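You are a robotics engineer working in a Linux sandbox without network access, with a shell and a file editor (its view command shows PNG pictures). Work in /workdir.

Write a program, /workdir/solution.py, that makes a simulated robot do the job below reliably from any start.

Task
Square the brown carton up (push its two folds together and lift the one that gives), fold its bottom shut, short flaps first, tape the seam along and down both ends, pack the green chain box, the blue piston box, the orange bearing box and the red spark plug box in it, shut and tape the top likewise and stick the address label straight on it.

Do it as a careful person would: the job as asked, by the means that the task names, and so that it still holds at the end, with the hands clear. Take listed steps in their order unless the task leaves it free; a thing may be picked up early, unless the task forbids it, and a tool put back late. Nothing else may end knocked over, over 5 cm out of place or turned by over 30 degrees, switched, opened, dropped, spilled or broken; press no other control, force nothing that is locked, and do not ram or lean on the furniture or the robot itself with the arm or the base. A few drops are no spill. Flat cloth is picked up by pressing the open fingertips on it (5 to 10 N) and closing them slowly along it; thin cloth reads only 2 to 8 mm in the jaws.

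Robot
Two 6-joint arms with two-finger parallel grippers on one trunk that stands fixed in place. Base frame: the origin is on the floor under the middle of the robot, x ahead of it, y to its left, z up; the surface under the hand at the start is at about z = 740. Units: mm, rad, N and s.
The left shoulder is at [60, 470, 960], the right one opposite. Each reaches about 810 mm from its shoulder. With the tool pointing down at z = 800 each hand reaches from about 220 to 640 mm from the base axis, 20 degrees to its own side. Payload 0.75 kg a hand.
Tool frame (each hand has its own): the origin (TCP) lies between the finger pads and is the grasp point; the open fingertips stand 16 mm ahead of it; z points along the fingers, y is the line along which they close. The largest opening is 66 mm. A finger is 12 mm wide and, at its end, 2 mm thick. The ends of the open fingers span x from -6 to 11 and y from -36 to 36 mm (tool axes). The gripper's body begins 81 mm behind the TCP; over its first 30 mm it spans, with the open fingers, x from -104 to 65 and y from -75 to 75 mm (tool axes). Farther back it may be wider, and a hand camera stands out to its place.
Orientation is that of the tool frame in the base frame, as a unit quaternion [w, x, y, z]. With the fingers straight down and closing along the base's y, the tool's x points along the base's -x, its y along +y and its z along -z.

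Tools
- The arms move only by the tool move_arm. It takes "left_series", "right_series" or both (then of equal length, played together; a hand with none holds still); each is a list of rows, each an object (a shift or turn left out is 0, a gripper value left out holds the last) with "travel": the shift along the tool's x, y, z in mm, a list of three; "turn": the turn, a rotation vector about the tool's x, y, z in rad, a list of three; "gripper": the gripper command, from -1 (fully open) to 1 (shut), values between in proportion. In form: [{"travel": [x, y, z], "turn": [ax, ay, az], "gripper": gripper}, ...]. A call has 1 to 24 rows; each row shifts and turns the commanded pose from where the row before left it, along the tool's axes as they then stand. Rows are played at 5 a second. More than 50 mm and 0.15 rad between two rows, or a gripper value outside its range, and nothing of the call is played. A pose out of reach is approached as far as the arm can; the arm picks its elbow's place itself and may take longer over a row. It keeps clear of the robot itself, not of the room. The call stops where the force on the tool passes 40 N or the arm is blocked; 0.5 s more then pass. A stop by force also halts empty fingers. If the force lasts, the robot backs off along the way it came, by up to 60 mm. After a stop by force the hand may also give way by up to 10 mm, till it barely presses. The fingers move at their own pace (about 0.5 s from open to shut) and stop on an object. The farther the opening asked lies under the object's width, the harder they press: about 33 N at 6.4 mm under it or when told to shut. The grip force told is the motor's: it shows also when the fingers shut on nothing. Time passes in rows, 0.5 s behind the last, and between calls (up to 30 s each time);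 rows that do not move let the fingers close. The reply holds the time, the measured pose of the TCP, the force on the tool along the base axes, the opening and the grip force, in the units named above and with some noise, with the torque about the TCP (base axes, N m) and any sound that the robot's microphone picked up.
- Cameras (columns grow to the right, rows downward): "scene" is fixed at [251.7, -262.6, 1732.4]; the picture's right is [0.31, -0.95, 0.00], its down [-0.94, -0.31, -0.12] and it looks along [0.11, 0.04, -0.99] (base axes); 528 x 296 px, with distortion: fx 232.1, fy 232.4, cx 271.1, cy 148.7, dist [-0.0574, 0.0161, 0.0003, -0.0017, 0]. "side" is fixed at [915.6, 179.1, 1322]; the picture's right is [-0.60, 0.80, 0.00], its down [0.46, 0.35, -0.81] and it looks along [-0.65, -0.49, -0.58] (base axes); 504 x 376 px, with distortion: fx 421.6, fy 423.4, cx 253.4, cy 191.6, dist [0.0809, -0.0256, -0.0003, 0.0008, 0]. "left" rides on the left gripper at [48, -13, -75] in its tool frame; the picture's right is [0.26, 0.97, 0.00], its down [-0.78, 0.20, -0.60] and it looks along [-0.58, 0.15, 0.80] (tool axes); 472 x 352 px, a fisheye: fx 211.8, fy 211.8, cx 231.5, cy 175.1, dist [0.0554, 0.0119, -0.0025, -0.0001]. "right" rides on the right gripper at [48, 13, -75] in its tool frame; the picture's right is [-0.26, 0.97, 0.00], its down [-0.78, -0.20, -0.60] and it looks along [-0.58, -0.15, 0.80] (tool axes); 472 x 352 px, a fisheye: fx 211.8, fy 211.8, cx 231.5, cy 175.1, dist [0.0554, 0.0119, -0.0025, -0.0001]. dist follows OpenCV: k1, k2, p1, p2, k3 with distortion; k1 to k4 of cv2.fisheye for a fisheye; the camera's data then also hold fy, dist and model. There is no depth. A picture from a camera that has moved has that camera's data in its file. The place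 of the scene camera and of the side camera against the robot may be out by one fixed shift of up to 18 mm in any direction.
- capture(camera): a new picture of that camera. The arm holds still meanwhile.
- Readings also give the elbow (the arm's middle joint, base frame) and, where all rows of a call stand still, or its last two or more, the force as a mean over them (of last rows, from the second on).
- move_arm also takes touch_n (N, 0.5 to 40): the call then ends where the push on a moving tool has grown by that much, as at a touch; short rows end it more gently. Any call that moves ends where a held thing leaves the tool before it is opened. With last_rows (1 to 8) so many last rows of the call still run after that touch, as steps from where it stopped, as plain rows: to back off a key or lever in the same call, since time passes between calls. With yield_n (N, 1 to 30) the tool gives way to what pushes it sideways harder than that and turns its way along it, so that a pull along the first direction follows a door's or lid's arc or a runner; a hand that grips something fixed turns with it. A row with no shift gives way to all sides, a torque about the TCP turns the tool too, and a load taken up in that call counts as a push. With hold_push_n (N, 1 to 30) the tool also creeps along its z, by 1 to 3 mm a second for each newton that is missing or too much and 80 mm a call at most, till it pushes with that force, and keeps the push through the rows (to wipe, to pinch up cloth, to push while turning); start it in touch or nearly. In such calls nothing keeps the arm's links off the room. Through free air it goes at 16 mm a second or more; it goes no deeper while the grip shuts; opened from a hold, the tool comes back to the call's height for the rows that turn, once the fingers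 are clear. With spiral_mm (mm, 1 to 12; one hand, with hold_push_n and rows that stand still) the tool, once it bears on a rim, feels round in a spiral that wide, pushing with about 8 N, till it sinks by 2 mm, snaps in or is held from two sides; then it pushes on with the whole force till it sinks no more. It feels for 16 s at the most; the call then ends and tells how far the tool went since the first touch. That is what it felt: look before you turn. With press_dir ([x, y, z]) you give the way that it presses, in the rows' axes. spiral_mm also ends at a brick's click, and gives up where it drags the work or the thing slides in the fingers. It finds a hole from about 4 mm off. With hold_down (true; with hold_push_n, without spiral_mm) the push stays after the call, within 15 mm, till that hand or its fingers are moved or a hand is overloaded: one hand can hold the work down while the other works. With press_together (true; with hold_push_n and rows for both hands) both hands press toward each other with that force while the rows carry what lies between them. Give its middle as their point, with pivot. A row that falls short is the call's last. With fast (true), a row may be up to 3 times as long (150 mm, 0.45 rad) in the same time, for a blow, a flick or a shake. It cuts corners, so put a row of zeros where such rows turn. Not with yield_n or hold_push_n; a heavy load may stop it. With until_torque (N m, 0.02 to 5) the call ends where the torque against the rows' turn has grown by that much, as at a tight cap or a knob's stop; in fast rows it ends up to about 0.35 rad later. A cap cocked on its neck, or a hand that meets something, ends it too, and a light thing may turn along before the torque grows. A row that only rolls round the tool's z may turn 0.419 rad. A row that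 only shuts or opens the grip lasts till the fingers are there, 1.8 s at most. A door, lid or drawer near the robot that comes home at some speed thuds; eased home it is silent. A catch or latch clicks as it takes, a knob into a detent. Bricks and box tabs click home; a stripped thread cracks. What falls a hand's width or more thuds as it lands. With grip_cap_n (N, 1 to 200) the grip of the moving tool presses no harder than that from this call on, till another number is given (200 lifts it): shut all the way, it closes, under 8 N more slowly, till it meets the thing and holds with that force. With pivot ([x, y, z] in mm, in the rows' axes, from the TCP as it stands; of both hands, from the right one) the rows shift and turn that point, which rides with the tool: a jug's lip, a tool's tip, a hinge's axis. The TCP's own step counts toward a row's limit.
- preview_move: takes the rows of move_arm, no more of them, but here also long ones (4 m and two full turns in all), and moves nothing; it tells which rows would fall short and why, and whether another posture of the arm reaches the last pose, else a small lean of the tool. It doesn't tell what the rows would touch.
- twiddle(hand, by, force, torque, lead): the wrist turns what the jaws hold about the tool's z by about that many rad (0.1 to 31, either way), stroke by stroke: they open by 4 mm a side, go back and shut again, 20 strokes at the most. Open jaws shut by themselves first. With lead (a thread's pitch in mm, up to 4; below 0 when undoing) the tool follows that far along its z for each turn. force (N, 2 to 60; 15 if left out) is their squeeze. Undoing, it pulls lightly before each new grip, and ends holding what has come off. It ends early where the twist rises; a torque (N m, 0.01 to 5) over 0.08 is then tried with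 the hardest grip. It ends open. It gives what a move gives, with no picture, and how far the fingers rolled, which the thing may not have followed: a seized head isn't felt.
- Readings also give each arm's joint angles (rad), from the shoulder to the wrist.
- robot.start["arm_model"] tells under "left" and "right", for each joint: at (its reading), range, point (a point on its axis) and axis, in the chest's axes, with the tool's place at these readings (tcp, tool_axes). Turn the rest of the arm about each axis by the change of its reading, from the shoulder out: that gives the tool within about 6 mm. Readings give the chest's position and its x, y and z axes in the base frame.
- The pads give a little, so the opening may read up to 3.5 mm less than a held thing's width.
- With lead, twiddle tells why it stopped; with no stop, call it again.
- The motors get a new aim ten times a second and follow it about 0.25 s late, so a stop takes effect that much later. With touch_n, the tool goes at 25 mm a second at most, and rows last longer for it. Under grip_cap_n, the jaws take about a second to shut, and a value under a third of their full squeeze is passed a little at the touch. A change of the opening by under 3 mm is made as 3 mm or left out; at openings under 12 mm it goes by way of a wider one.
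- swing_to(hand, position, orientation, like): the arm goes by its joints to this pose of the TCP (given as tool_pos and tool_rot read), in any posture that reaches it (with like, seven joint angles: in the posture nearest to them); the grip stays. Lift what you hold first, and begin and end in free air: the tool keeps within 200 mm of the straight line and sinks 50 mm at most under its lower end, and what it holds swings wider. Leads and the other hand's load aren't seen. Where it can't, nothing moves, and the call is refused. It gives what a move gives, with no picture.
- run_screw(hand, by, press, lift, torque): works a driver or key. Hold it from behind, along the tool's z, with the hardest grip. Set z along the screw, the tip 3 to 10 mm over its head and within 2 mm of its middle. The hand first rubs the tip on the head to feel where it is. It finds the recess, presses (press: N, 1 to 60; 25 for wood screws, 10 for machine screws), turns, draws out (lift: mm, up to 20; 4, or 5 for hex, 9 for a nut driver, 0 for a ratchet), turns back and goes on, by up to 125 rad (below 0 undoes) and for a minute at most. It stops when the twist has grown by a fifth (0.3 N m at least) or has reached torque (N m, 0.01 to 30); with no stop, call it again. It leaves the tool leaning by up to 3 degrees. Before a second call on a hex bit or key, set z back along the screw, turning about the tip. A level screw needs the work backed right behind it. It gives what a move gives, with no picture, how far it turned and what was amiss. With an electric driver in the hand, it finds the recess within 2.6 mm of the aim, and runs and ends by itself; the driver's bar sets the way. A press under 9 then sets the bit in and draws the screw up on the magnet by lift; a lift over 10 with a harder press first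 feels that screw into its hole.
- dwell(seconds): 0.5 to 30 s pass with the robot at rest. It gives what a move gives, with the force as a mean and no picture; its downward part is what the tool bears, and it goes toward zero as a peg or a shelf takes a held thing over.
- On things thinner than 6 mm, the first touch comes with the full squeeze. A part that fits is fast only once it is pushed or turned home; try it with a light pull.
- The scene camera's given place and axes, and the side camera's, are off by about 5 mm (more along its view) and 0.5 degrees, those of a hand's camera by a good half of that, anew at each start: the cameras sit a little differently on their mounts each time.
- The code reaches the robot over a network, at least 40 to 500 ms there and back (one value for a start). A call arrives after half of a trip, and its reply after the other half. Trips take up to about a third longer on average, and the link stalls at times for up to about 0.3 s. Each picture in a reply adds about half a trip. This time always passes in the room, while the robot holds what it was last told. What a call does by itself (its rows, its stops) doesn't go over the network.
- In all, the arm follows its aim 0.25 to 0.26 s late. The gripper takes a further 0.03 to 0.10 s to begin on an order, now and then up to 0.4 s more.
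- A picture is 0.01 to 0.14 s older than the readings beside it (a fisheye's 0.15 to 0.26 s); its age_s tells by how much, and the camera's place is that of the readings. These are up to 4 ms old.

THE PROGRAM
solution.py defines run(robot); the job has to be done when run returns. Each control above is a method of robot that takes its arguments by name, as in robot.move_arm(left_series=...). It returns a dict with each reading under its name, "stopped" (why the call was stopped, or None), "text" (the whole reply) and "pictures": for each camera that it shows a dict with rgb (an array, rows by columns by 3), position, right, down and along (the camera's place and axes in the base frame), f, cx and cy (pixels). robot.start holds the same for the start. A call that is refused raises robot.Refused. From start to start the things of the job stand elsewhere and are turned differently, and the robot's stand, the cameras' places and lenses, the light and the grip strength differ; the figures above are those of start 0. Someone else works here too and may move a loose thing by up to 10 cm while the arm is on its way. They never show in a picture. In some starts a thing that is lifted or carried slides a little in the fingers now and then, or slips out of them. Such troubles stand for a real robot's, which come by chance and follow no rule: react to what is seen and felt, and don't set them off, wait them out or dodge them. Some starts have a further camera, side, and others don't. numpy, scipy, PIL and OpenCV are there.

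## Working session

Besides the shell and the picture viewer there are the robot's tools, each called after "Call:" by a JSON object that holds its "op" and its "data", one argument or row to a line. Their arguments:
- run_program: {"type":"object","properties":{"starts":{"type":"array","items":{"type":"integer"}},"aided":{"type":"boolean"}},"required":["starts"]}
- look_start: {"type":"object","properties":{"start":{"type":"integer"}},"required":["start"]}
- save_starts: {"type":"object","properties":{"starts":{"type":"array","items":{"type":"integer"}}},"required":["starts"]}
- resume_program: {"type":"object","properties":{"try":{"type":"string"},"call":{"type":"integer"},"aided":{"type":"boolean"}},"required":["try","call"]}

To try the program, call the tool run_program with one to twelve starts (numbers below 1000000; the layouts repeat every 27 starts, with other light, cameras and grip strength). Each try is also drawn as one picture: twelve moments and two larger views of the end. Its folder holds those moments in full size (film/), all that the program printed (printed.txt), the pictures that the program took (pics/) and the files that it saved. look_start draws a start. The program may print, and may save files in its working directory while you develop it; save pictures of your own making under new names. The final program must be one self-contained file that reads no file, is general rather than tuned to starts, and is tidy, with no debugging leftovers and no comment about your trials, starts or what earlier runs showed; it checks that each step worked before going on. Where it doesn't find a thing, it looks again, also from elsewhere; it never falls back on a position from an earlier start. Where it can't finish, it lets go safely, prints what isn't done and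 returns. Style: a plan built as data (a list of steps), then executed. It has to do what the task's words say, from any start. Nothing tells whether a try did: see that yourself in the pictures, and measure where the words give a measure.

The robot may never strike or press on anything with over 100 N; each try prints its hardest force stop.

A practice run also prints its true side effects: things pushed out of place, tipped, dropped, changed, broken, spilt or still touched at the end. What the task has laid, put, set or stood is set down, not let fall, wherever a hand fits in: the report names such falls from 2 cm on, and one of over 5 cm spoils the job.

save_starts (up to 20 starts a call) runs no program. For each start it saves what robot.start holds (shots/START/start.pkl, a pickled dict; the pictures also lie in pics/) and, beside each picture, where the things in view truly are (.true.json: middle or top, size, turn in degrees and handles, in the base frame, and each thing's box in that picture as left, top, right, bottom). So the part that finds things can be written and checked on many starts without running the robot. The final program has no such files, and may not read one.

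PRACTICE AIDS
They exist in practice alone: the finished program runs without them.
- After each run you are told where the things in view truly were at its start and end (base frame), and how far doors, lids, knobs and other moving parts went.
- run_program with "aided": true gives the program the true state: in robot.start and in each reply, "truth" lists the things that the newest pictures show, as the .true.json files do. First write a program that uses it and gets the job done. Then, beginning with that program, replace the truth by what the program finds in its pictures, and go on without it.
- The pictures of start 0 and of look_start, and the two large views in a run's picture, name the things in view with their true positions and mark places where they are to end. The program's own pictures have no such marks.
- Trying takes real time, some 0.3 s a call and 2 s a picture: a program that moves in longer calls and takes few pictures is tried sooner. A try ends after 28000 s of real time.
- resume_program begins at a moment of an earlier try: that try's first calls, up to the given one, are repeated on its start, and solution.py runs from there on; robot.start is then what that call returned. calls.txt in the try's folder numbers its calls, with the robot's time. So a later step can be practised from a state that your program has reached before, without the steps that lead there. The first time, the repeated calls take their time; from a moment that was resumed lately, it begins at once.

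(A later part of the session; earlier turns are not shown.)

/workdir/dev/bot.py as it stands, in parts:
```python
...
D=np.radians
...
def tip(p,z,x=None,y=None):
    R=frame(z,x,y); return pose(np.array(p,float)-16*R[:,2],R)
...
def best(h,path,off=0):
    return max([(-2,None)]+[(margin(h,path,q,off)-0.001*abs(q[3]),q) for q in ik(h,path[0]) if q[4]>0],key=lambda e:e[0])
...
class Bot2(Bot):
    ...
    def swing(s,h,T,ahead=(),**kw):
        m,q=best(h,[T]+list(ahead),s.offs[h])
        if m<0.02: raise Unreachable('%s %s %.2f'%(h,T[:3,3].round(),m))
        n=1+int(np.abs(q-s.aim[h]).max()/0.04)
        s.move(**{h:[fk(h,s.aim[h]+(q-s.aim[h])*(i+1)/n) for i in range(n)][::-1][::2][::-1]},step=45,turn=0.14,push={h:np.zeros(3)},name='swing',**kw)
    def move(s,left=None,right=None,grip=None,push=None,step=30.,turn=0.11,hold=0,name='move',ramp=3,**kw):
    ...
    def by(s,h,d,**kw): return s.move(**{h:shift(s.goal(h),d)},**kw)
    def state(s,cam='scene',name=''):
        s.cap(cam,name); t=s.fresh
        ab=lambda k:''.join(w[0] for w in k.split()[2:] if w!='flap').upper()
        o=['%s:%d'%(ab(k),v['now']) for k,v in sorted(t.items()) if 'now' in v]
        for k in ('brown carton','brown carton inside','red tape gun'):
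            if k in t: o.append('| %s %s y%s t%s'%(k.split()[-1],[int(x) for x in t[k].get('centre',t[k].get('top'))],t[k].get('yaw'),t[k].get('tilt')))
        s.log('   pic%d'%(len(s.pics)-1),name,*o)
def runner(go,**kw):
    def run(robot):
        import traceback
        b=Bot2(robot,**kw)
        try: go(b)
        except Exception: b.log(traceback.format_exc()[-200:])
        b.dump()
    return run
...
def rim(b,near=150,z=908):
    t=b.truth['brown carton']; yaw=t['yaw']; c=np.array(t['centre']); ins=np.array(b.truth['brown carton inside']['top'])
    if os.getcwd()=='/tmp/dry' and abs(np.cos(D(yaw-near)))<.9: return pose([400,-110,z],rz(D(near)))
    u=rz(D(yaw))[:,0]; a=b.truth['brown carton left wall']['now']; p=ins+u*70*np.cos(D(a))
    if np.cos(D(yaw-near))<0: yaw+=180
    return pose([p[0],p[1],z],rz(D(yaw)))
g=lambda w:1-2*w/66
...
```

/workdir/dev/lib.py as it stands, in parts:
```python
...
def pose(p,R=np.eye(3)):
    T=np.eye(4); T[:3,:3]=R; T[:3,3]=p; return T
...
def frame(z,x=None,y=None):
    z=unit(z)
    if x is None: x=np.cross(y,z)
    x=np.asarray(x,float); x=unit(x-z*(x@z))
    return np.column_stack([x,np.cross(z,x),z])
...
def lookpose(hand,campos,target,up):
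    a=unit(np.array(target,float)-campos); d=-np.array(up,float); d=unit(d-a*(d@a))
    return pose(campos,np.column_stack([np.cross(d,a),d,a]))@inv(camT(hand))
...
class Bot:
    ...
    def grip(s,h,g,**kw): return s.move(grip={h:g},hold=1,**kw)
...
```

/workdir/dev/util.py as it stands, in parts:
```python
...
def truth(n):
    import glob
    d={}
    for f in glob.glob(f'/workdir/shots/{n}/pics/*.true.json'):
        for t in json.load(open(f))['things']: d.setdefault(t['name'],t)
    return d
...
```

View /workdir/v/a.png

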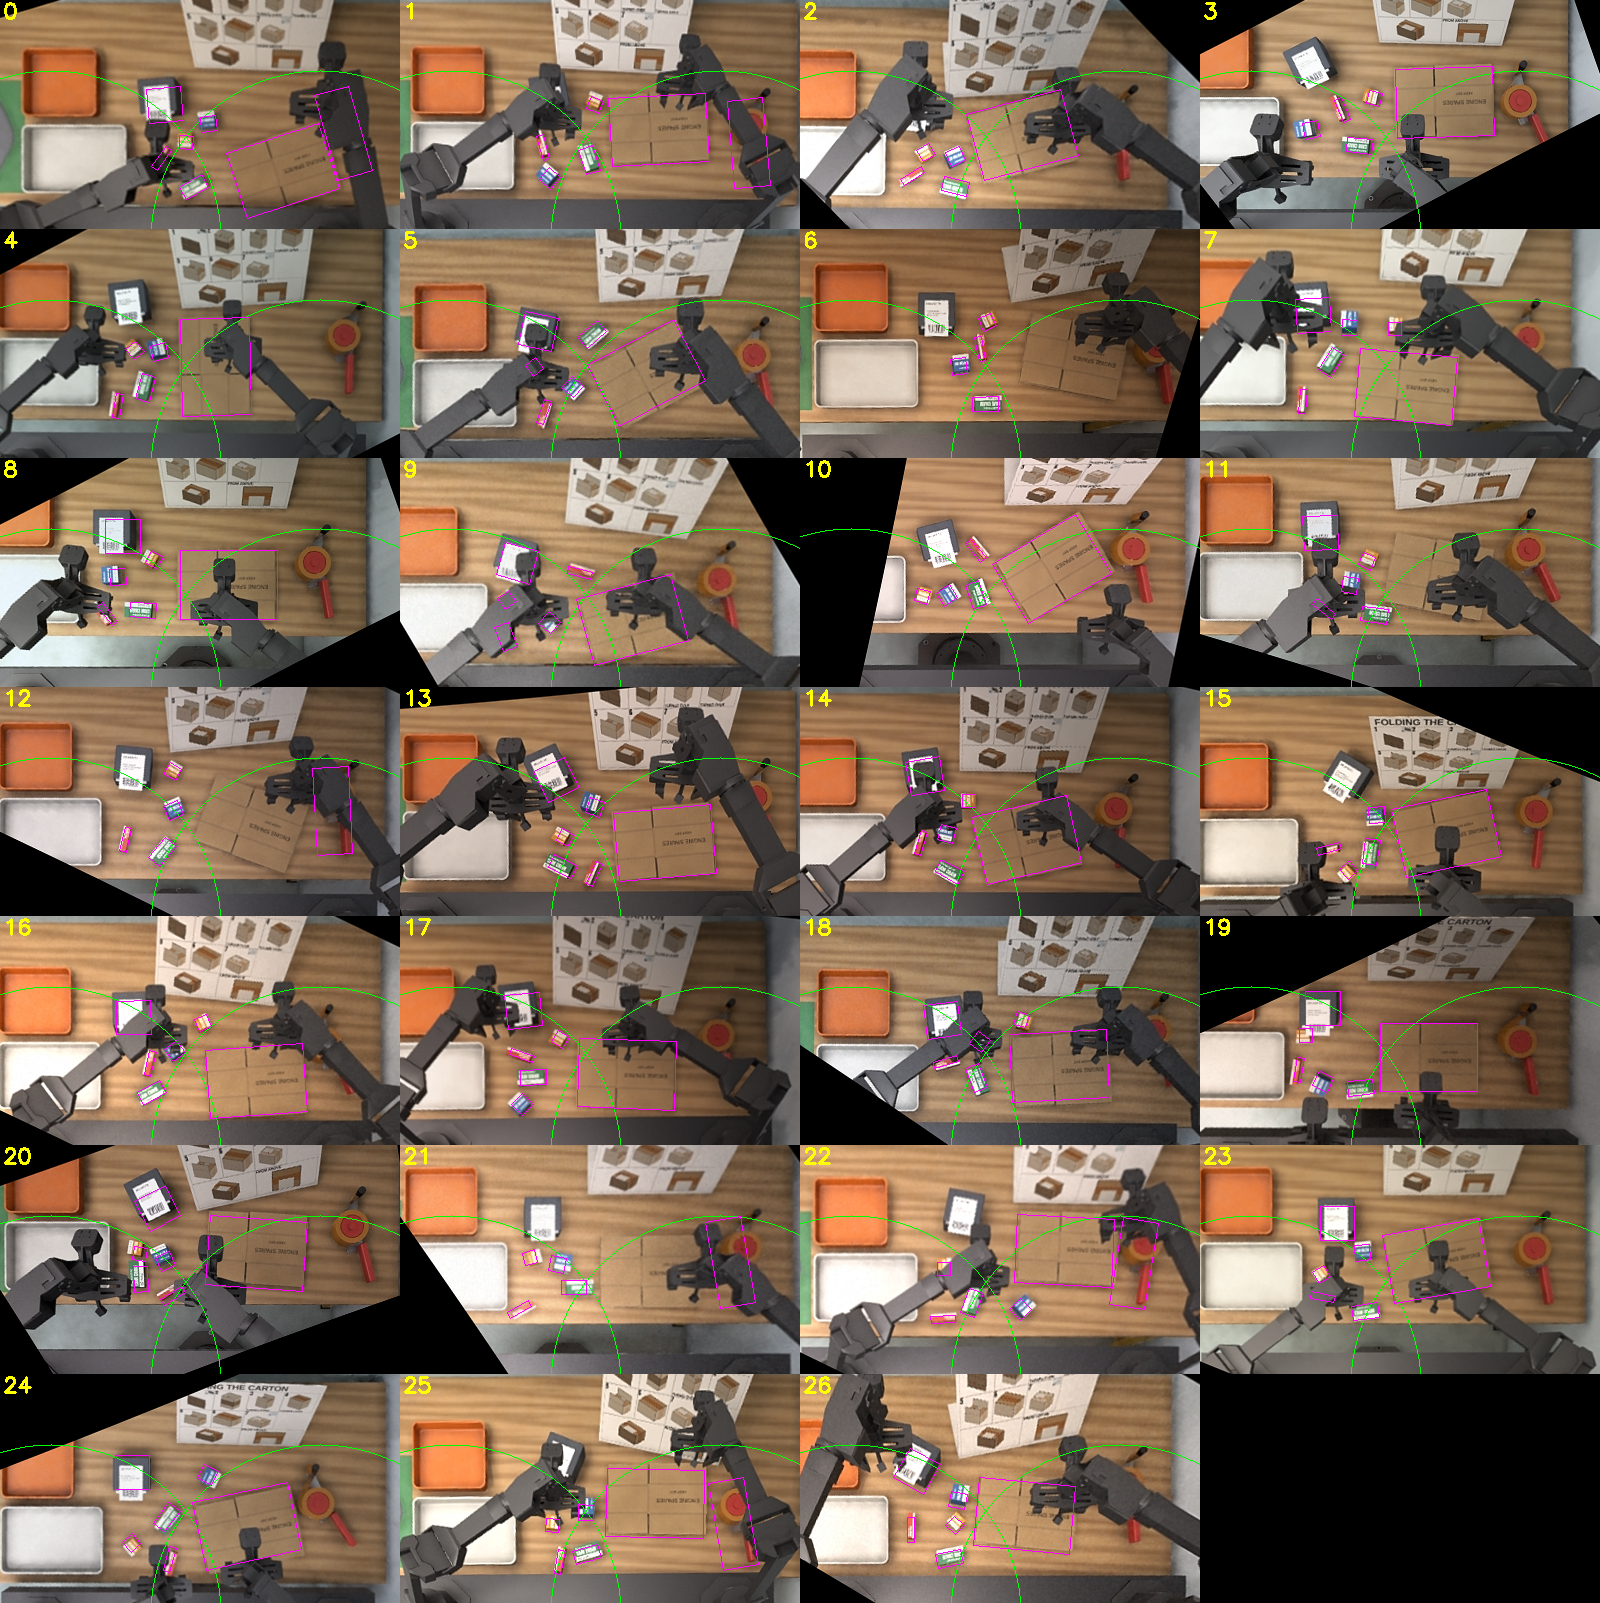

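```bash
cd /workdir
cat > solution.py <<'E'
import sys; sys.path.insert(0,'/workdir/dev')
from bot import *
def look(b,h,p,tg,name=''):
    P=max((best(h,[P],b.offs[h])[0],i,P) for i,P in enumerate(lookpose(h,np.array(p,float),tg,rz(D(a))[:,0]) for a in range(0,360,30)))[2]
    b.swing(h,P,hold=2,grip={h:-1}); b.cap(h,name)
def go(b):
    b.state(); K=rim(b); t=K[:3,0]; w=K[:3,1]; c=K[:3,3]+Z*6
    lab=lambda:(b.cap('side'),b.cap('scene'),b.log('     ',b.truth['address label']))
    e=np.array([493,220,815.])
    P=lambda p,a,tl,s:pose(p,frame(a*np.cos(D(tl))-Z*np.sin(D(tl)),y=Z*s))
    o=[(best('left',[P(e-X*50+Z*60,X,15,s),P(e,X,15,s),P(e+Z*150,X,15,s),P(c+t*50+Z*60,-t,20,s),P(c+t*50,-t,20,s)],b.offs['left'])[0],s) for s in (1,-1)]; b.log(o); s=max(o)[1]
    b.swing('left',P(e-X*60+Z*100,X,15,s),[P(e,X,15,s)],grip={'left':g(24)}); b.move(left=P(e-X*45+Z*6,X,15,s),step=15,hold=1); b.cap('left')
    b.move(left=P(e+X*5+Z*3,X,15,s),step=10,hold=1); b.cap('left'); lab(); b.grip('left',1); b.cap('left'); lab()
    b.by('left',-X*30+Z*15,step=6,hold=1); lab(); b.by('left',-X*60+Z*60,step=10,hold=1); lab(); b.cap('left')
    b.by('left',Z*100); b.move(left=P(c+t*50+Z*80,-t,20,s),step=20,hold=2); lab()
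    look(b,'right',c+w*200-t*20+Z*90,c+Z*20)
    for h in (50,30,15,6):
        b.move(left=P(c+t*50+Z*h,-t,20,s),step=8,hold=1); lab(); b.cap('right')
    F=lambda s,h:tip(c+t*s+Z*h,-w*np.sin(D(20))-Z*np.cos(D(20)),y=t)
    F=lambda s,h:tip(c+t*s+Z*h,t*np.sin(D(20))-Z*np.cos(D(20)),x=t)
    b.swing('right',F(-35,50),[F(-35,0)],grip={'right':g(45)}); b.move(right=F(-35,0),step=10); b.move(push={'right':-Z*8},hold=3); lab()
    b.move(grip={'left':g(12)},hold=2); b.cap('left'); b.move(left=P(c+t*90+Z*12,-t,20,s),step=6,hold=1); b.cap('left'); lab()
    b.by('left',t*30+Y*100+Z*80); b.cap('right')
    b.move(right=F(50,0),step=8,hold=1); b.move(right=F(50,50),push={'right':Z*0},step=10); lab()
    look(b,'right',c+w*130+Z*130,c); b.log(b.fresh['address label'])
run=runner(go,start=19,resume=('041_start19',196))
E
python3 dev/dry.py 60 | grep -v "name" | cut -c1-150 | tail -22
```

```text
#210 19s/0 move L tip [484 217 842] e[ 0 -3 13] F[0 0 0] w0.0 
#213 22s/0 move L tip [423 219 900] e[-1 -1 11] F[0 0 0] w0.0 
#217 24s/0 move L tip [ 424  215 1006] e[ 1 -5 17] F[0 0 0] w0.0 
#218 28s/0 move L tip [ 364 -105 1005] e[-2 -5 16] F[0 0 0] w0.0 
#221 34s/0 swing R tip [ 355 -326  938] e[-1  2  1] F[0 0 0] w0.0 
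#222 40s/0 swing R tip [ 328 -208  963] e[-1  2  1] F[0 0 0] w0.0 
#223 42s/0 swing R tip [ 327 -204  965] e[-1  2  1] F[0 0 0] w0.0 
#225 44s/0 move L tip [ 364 -102  967] e[-2 -1  9] F[0 0 0] w0.0 
#229 45s/0 move L tip [ 364 -102  947] e[-2 -1  9] F[0 0 0] w0.0 
#233 47s/0 move L tip [ 364 -102  932] e[-2 -2  9] F[0 0 0] w0.0 
#237 49s/0 move L tip [ 364 -102  923] e[-2 -2  9] F[0 0 0] w0.0 
#241 54s/0 swing R tip [ 408 -145  975] e[ 1  3 10] F[0 0 0] w0.0 
#242 56s/0 swing R tip [ 424 -139  974] e[ 1  3 10] F[0 0 0] w0.0 
#243 58s/0 move R tip [ 421 -140  919] e[-1  2  5] F[0 0 0] w0.0 
#244 60s/0 move R tip [ 420 -143  909] e[-3  0 -5] F[0 0 0] w0.0 
#247 62s/0 move L tip [ 364 -102  923] e[-2 -2  9] F[0 0 0] w0.0 
#249 64s/0 move L tip [333 -78 942] e[-2 -2 21] F[0 0 0] w0.0 
#253 66s/0 move L tip [ 312   45 1014] e[ 2  3 13] F[0 0 0] w0.0 
#255 70s/0 move R tip [352 -91 920] e[-3  0  6] F[0 0 0] w0.0 
#256 72s/0 move R tip [355 -88 985] e[ 0  3 21] F[0 0 0] w0.0 
#259 77s/0 swing R tip [ 349 -160  982] e[ 1 -1 11] F[0 0 0] w0.0 
```

Call:
{"op": "resume_program", "data": {
  "try": "041_start19",
  "call": 196,
  "aided": true
}}

```text
start 19: the program ran to its end; ended at 420 s after 6 calls; force stops 1, the hardest at 40 N; side effects: piston box is still touched; picture: runs/045_start19/film.png
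truly, at the start (base frame, mm): brown carton middle [405.0, -80.0, 742.0], turned -90.0 degrees; green chain box middle [299.0, 87.0, 751.0], turned -84.0 degrees; brown carton inside top [360.0, -80.0, 813.0], turned -90.0 degrees; blue piston box middle [319.0, 219.0, 761.0], turned 156.0 degrees; orange bearing box middle [482.0, 279.0, 750.0], turned -90.0 degrees; red spark plug box middle [361.0, 304.0, 752.0], turned 171.0 degrees; address label middle [550.0, 220.0, 815.0], turned -90.0 degrees; brown carton left bottom flap middle [323.0, -50.0, 748.0], turned to 0.0 degrees (shut 90.0, open 0.0); brown carton front bottom flap middle [319.0, -80.0, 742.0], turned to 0.0 degrees (shut 90.0, open 0.0); brown carton left wall middle [405.0, -50.0, 748.0], turned to 2.0 degrees (shut 90.0, open 0.0); brown carton back bottom flap middle [319.0, -220.0, 751.0], turned to 0.0 degrees (shut 90.0, open 0.0); brown carton left top flap middle [487.0, -50.0, 748.0], turned to 0.0 degrees (shut 90.0, open 0.0); brown carton back wall middle [405.0, -220.0, 751.0], turned to 178.0 degrees (shut 90.0, open 0.0); brown carton front top flap middle [491.0, -80.0, 742.0], turned to 0.0 degrees (shut 90.0, open 0.0); brown carton back top flap middle [491.0, -220.0, 751.0], turned to 0.0 degrees (shut 90.0, open 0.0); label feeder middle [576.0, 220.0, 777.0], turned -90.0 degrees
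truly, at the end (base frame, mm): brown carton middle [350.0, -178.0, 861.0], turned -37.0 degrees; green chain box middle [299.0, 87.0, 751.0], turned -84.0 degrees; brown carton inside top [394.0, -121.0, 906.0], turned -37.0 degrees; blue piston box middle [350.0, 212.0, 773.0], turned 163.0 degrees; orange bearing box middle [482.0, 279.0, 750.0], turned -90.0 degrees; red spark plug box middle [361.0, 304.0, 752.0], turned 171.0 degrees; address label middle [550.0, 220.0, 815.0], turned -90.0 degrees; label feeder middle [576.0, 220.0, 777.0], turned -90.0 degrees; red tape gun middle [433.0, -458.0, 769.0], turned 10.0 degrees; brown carton back wall middle [438.0, -64.0, 861.0], turned to 90.3 degrees (shut 90.0, open 0.0); brown carton back top flap middle [437.0, -64.0, 775.0], turned to 0.7 degrees (shut 90.0, open 0.0); brown carton back bottom flap middle [416.0, -92.0, 912.0], turned to 90.3 degrees (shut 90.0, open 0.0); brown carton left wall middle [313.0, -59.0, 861.0], turned to 89.7 degrees (shut 90.0, open 0.0); brown carton left top flap middle [313.0, -59.0, 779.0], turned to -0.4 degrees (shut 90.0, open 0.0); white linen tray middle [385.0, 510.0, 760.0], turned -90.0 degrees; brown carton left bottom flap middle [341.0, -81.0, 908.0], turned to 90.0 degrees (shut 90.0, open 0.0)
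truly, parts that move: brown carton left bottom flap turns from 90 (shut) to 0 (open) degrees: 0 at the start, 0 to 90 on the way, 90 at the end; brown carton front bottom flap turns from 90 (shut) to 0 (open) degrees: 0 at the start, 0 to 90.3 on the way, 90.2 at the end; brown carton left wall turns from 90 (shut) to 0 (open) degrees: 2 at the start, 2 to 89.7 on the way, 89.7 at the end; brown carton back bottom flap turns from 90 (shut) to 0 (open) degrees: 0 at the start, 0 to 90.3 on the way, 90.3 at the end; brown carton left top flap turns from 90 (shut) to 0 (open) degrees: 0 at the start, -0.4 to 0 on the way, -0.4 at the end; brown carton back wall turns from 90 (shut) to 0 (open) degrees: 178 at the start, 90.3 to 178 on the way, 90.3 at the end; brown carton front top flap turns from 90 (shut) to 0 (open) degrees: 0 at the start, 0 to 0 on the way, 0 at the end; brown carton back top flap turns from 90 (shut) to 0 (open) degrees: 0 at the start, 0 to 0.7 on the way, 0.7 at the end
```

```bash
cd /workdir; dev/s 60 "cam=['left','right','side'],cols=5,s=0.7" | sed "s/BB:90.*| carton/carton/; s/| gun.*//; s/'name': 'address label', //; s/'box'.*//; s/\.0//g"
```

```text
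/workdir/runs/045_start19
   pic0  carton [350, -178, 861] y-37 t90 | inside [394, -121, 906] y-37 tNone 
[(np.float64(0.4997382239398381), 1), (np.float64(0.29684153628893045), -1)]
#198 410s/182 swing L tip [335 341 832] e[-1  2 -2] F[2 1 2] w24
#199 414s/188 swing L tip [449 219 909] e[ 1 -1 -2] F[ 1 -1  4] w24
#200 416s/191 move L tip [471 212 834] e[ 8 -8 16] F[-4  4 23] w24
#202 420s/197 move L tip [504 210 828] e[ -9 -10  14] F[-2 -1  0] w22.8 stopped in row 7 (left hand): the force on the tool passed its limit at 40 N (the readings are from after the stop); the commanded pose is now the m
 105, in move
    if r['stopped'] or 'out of reach' in r['text']: raise RuntimeError('stopped')
                                                    ^^^^^^^^^^^^^^^^^^^^^^^^^^^^^
RuntimeError: stopped

02:31:20
```

View /workdir/v/a.png

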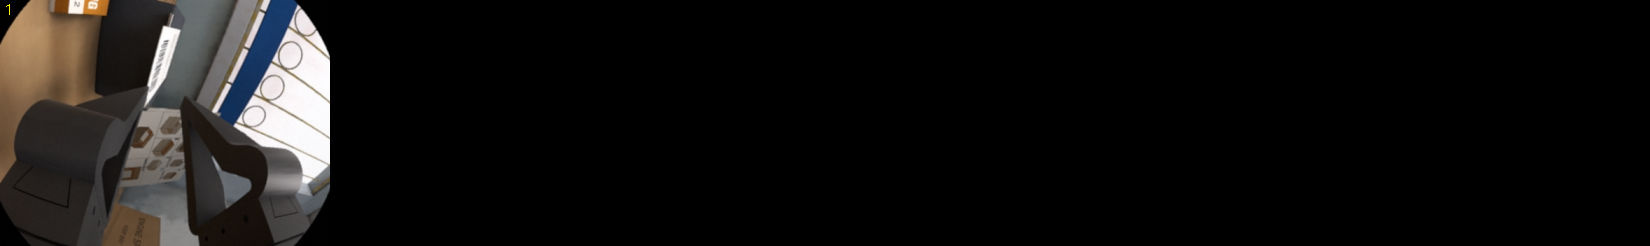

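```bash
cd /workdir; ls; ls dev; wc -l dev/*.py; cat solution.py
```

```text
dev
pics
runs
shots
solution.py
start0
v
__pycache__
bot.py
cal.pkl
cal.py
dry.py
exp_flip.py
give.py
ident.py
ident2.py
l
lib.py
s
truecam.pkl
truecam.py
util.py
vis.py
  154 dev/bot.py
   12 dev/cal.py
   32 dev/dry.py
   20 dev/exp_flip.py
    8 dev/give.py
   41 dev/ident.py
   29 dev/ident2.py
  168 dev/lib.py
   50 dev/truecam.py
   32 dev/util.py
   33 dev/vis.py
  579 total
import sys; sys.path.insert(0,'/workdir/dev')
from bot import *
def look(b,h,p,tg,name=''):
    P=max((best(h,[P],b.offs[h])[0],i,P) for i,P in enumerate(lookpose(h,np.array(p,float),tg,rz(D(a))[:,0]) for a in range(0,360,30)))[2]
    b.swing(h,P,hold=2,grip={h:-1}); b.cap(h,name)
def go(b):
    b.state(); K=rim(b); t=K[:3,0]; w=K[:3,1]; c=K[:3,3]+Z*6
    lab=lambda:(b.cap('side'),b.cap('scene'),b.log('     ',b.truth['address label']))
    e=np.array([493,220,815.])
    P=lambda p,a,tl,s:pose(p,frame(a*np.cos(D(tl))-Z*np.sin(D(tl)),y=Z*s))
    o=[(best('left',[P(e-X*50+Z*60,X,15,s),P(e,X,15,s),P(e+Z*150,X,15,s),P(c+t*50+Z*60,-t,20,s),P(c+t*50,-t,20,s)],b.offs['left'])[0],s) for s in (1,-1)]; b.log(o); s=max(o)[1]
    b.swing('left',P(e-X*60+Z*100,X,15,s),[P(e,X,15,s)],grip={'left':g(24)}); b.move(left=P(e-X*45+Z*6,X,15,s),step=15,hold=1); b.cap('left')
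    b.move(left=P(e+X*5+Z*3,X,15,s),step=10,hold=1); b.cap('left'); lab(); b.grip('left',1); b.cap('left'); lab()
    b.by('left',-X*30+Z*15,step=6,hold=1); lab(); b.by('left',-X*60+Z*60,step=10,hold=1); lab(); b.cap('left')
    b.by('left',Z*100); b.move(left=P(c+t*50+Z*80,-t,20,s),step=20,hold=2); lab()
    look(b,'right',c+w*200-t*20+Z*90,c+Z*20)
    for h in (50,30,15,6):
        b.move(left=P(c+t*50+Z*h,-t,20,s),step=8,hold=1); lab(); b.cap('right')
    F=lambda s,h:tip(c+t*s+Z*h,-w*np.sin(D(20))-Z*np.cos(D(20)),y=t)
    F=lambda s,h:tip(c+t*s+Z*h,t*np.sin(D(20))-Z*np.cos(D(20)),x=t)
    b.swing('right',F(-35,50),[F(-35,0)],grip={'right':g(45)}); b.move(right=F(-35,0),step=10); b.move(push={'right':-Z*8},hold=3); lab()
    b.move(grip={'left':g(12)},hold=2); b.cap('left'); b.move(left=P(c+t*90+Z*12,-t,20,s),step=6,hold=1); b.cap('left'); lab()
    b.by('left',t*30+Y*100+Z*80); b.cap('right')
    b.move(right=F(50,0),step=8,hold=1); b.move(right=F(50,50),push={'right':Z*0},step=10); lab()
    look(b,'right',c+w*130+Z*130,c); b.log(b.fresh['address label'])
run=runner(go,start=19,resume=('041_start19',196))
```

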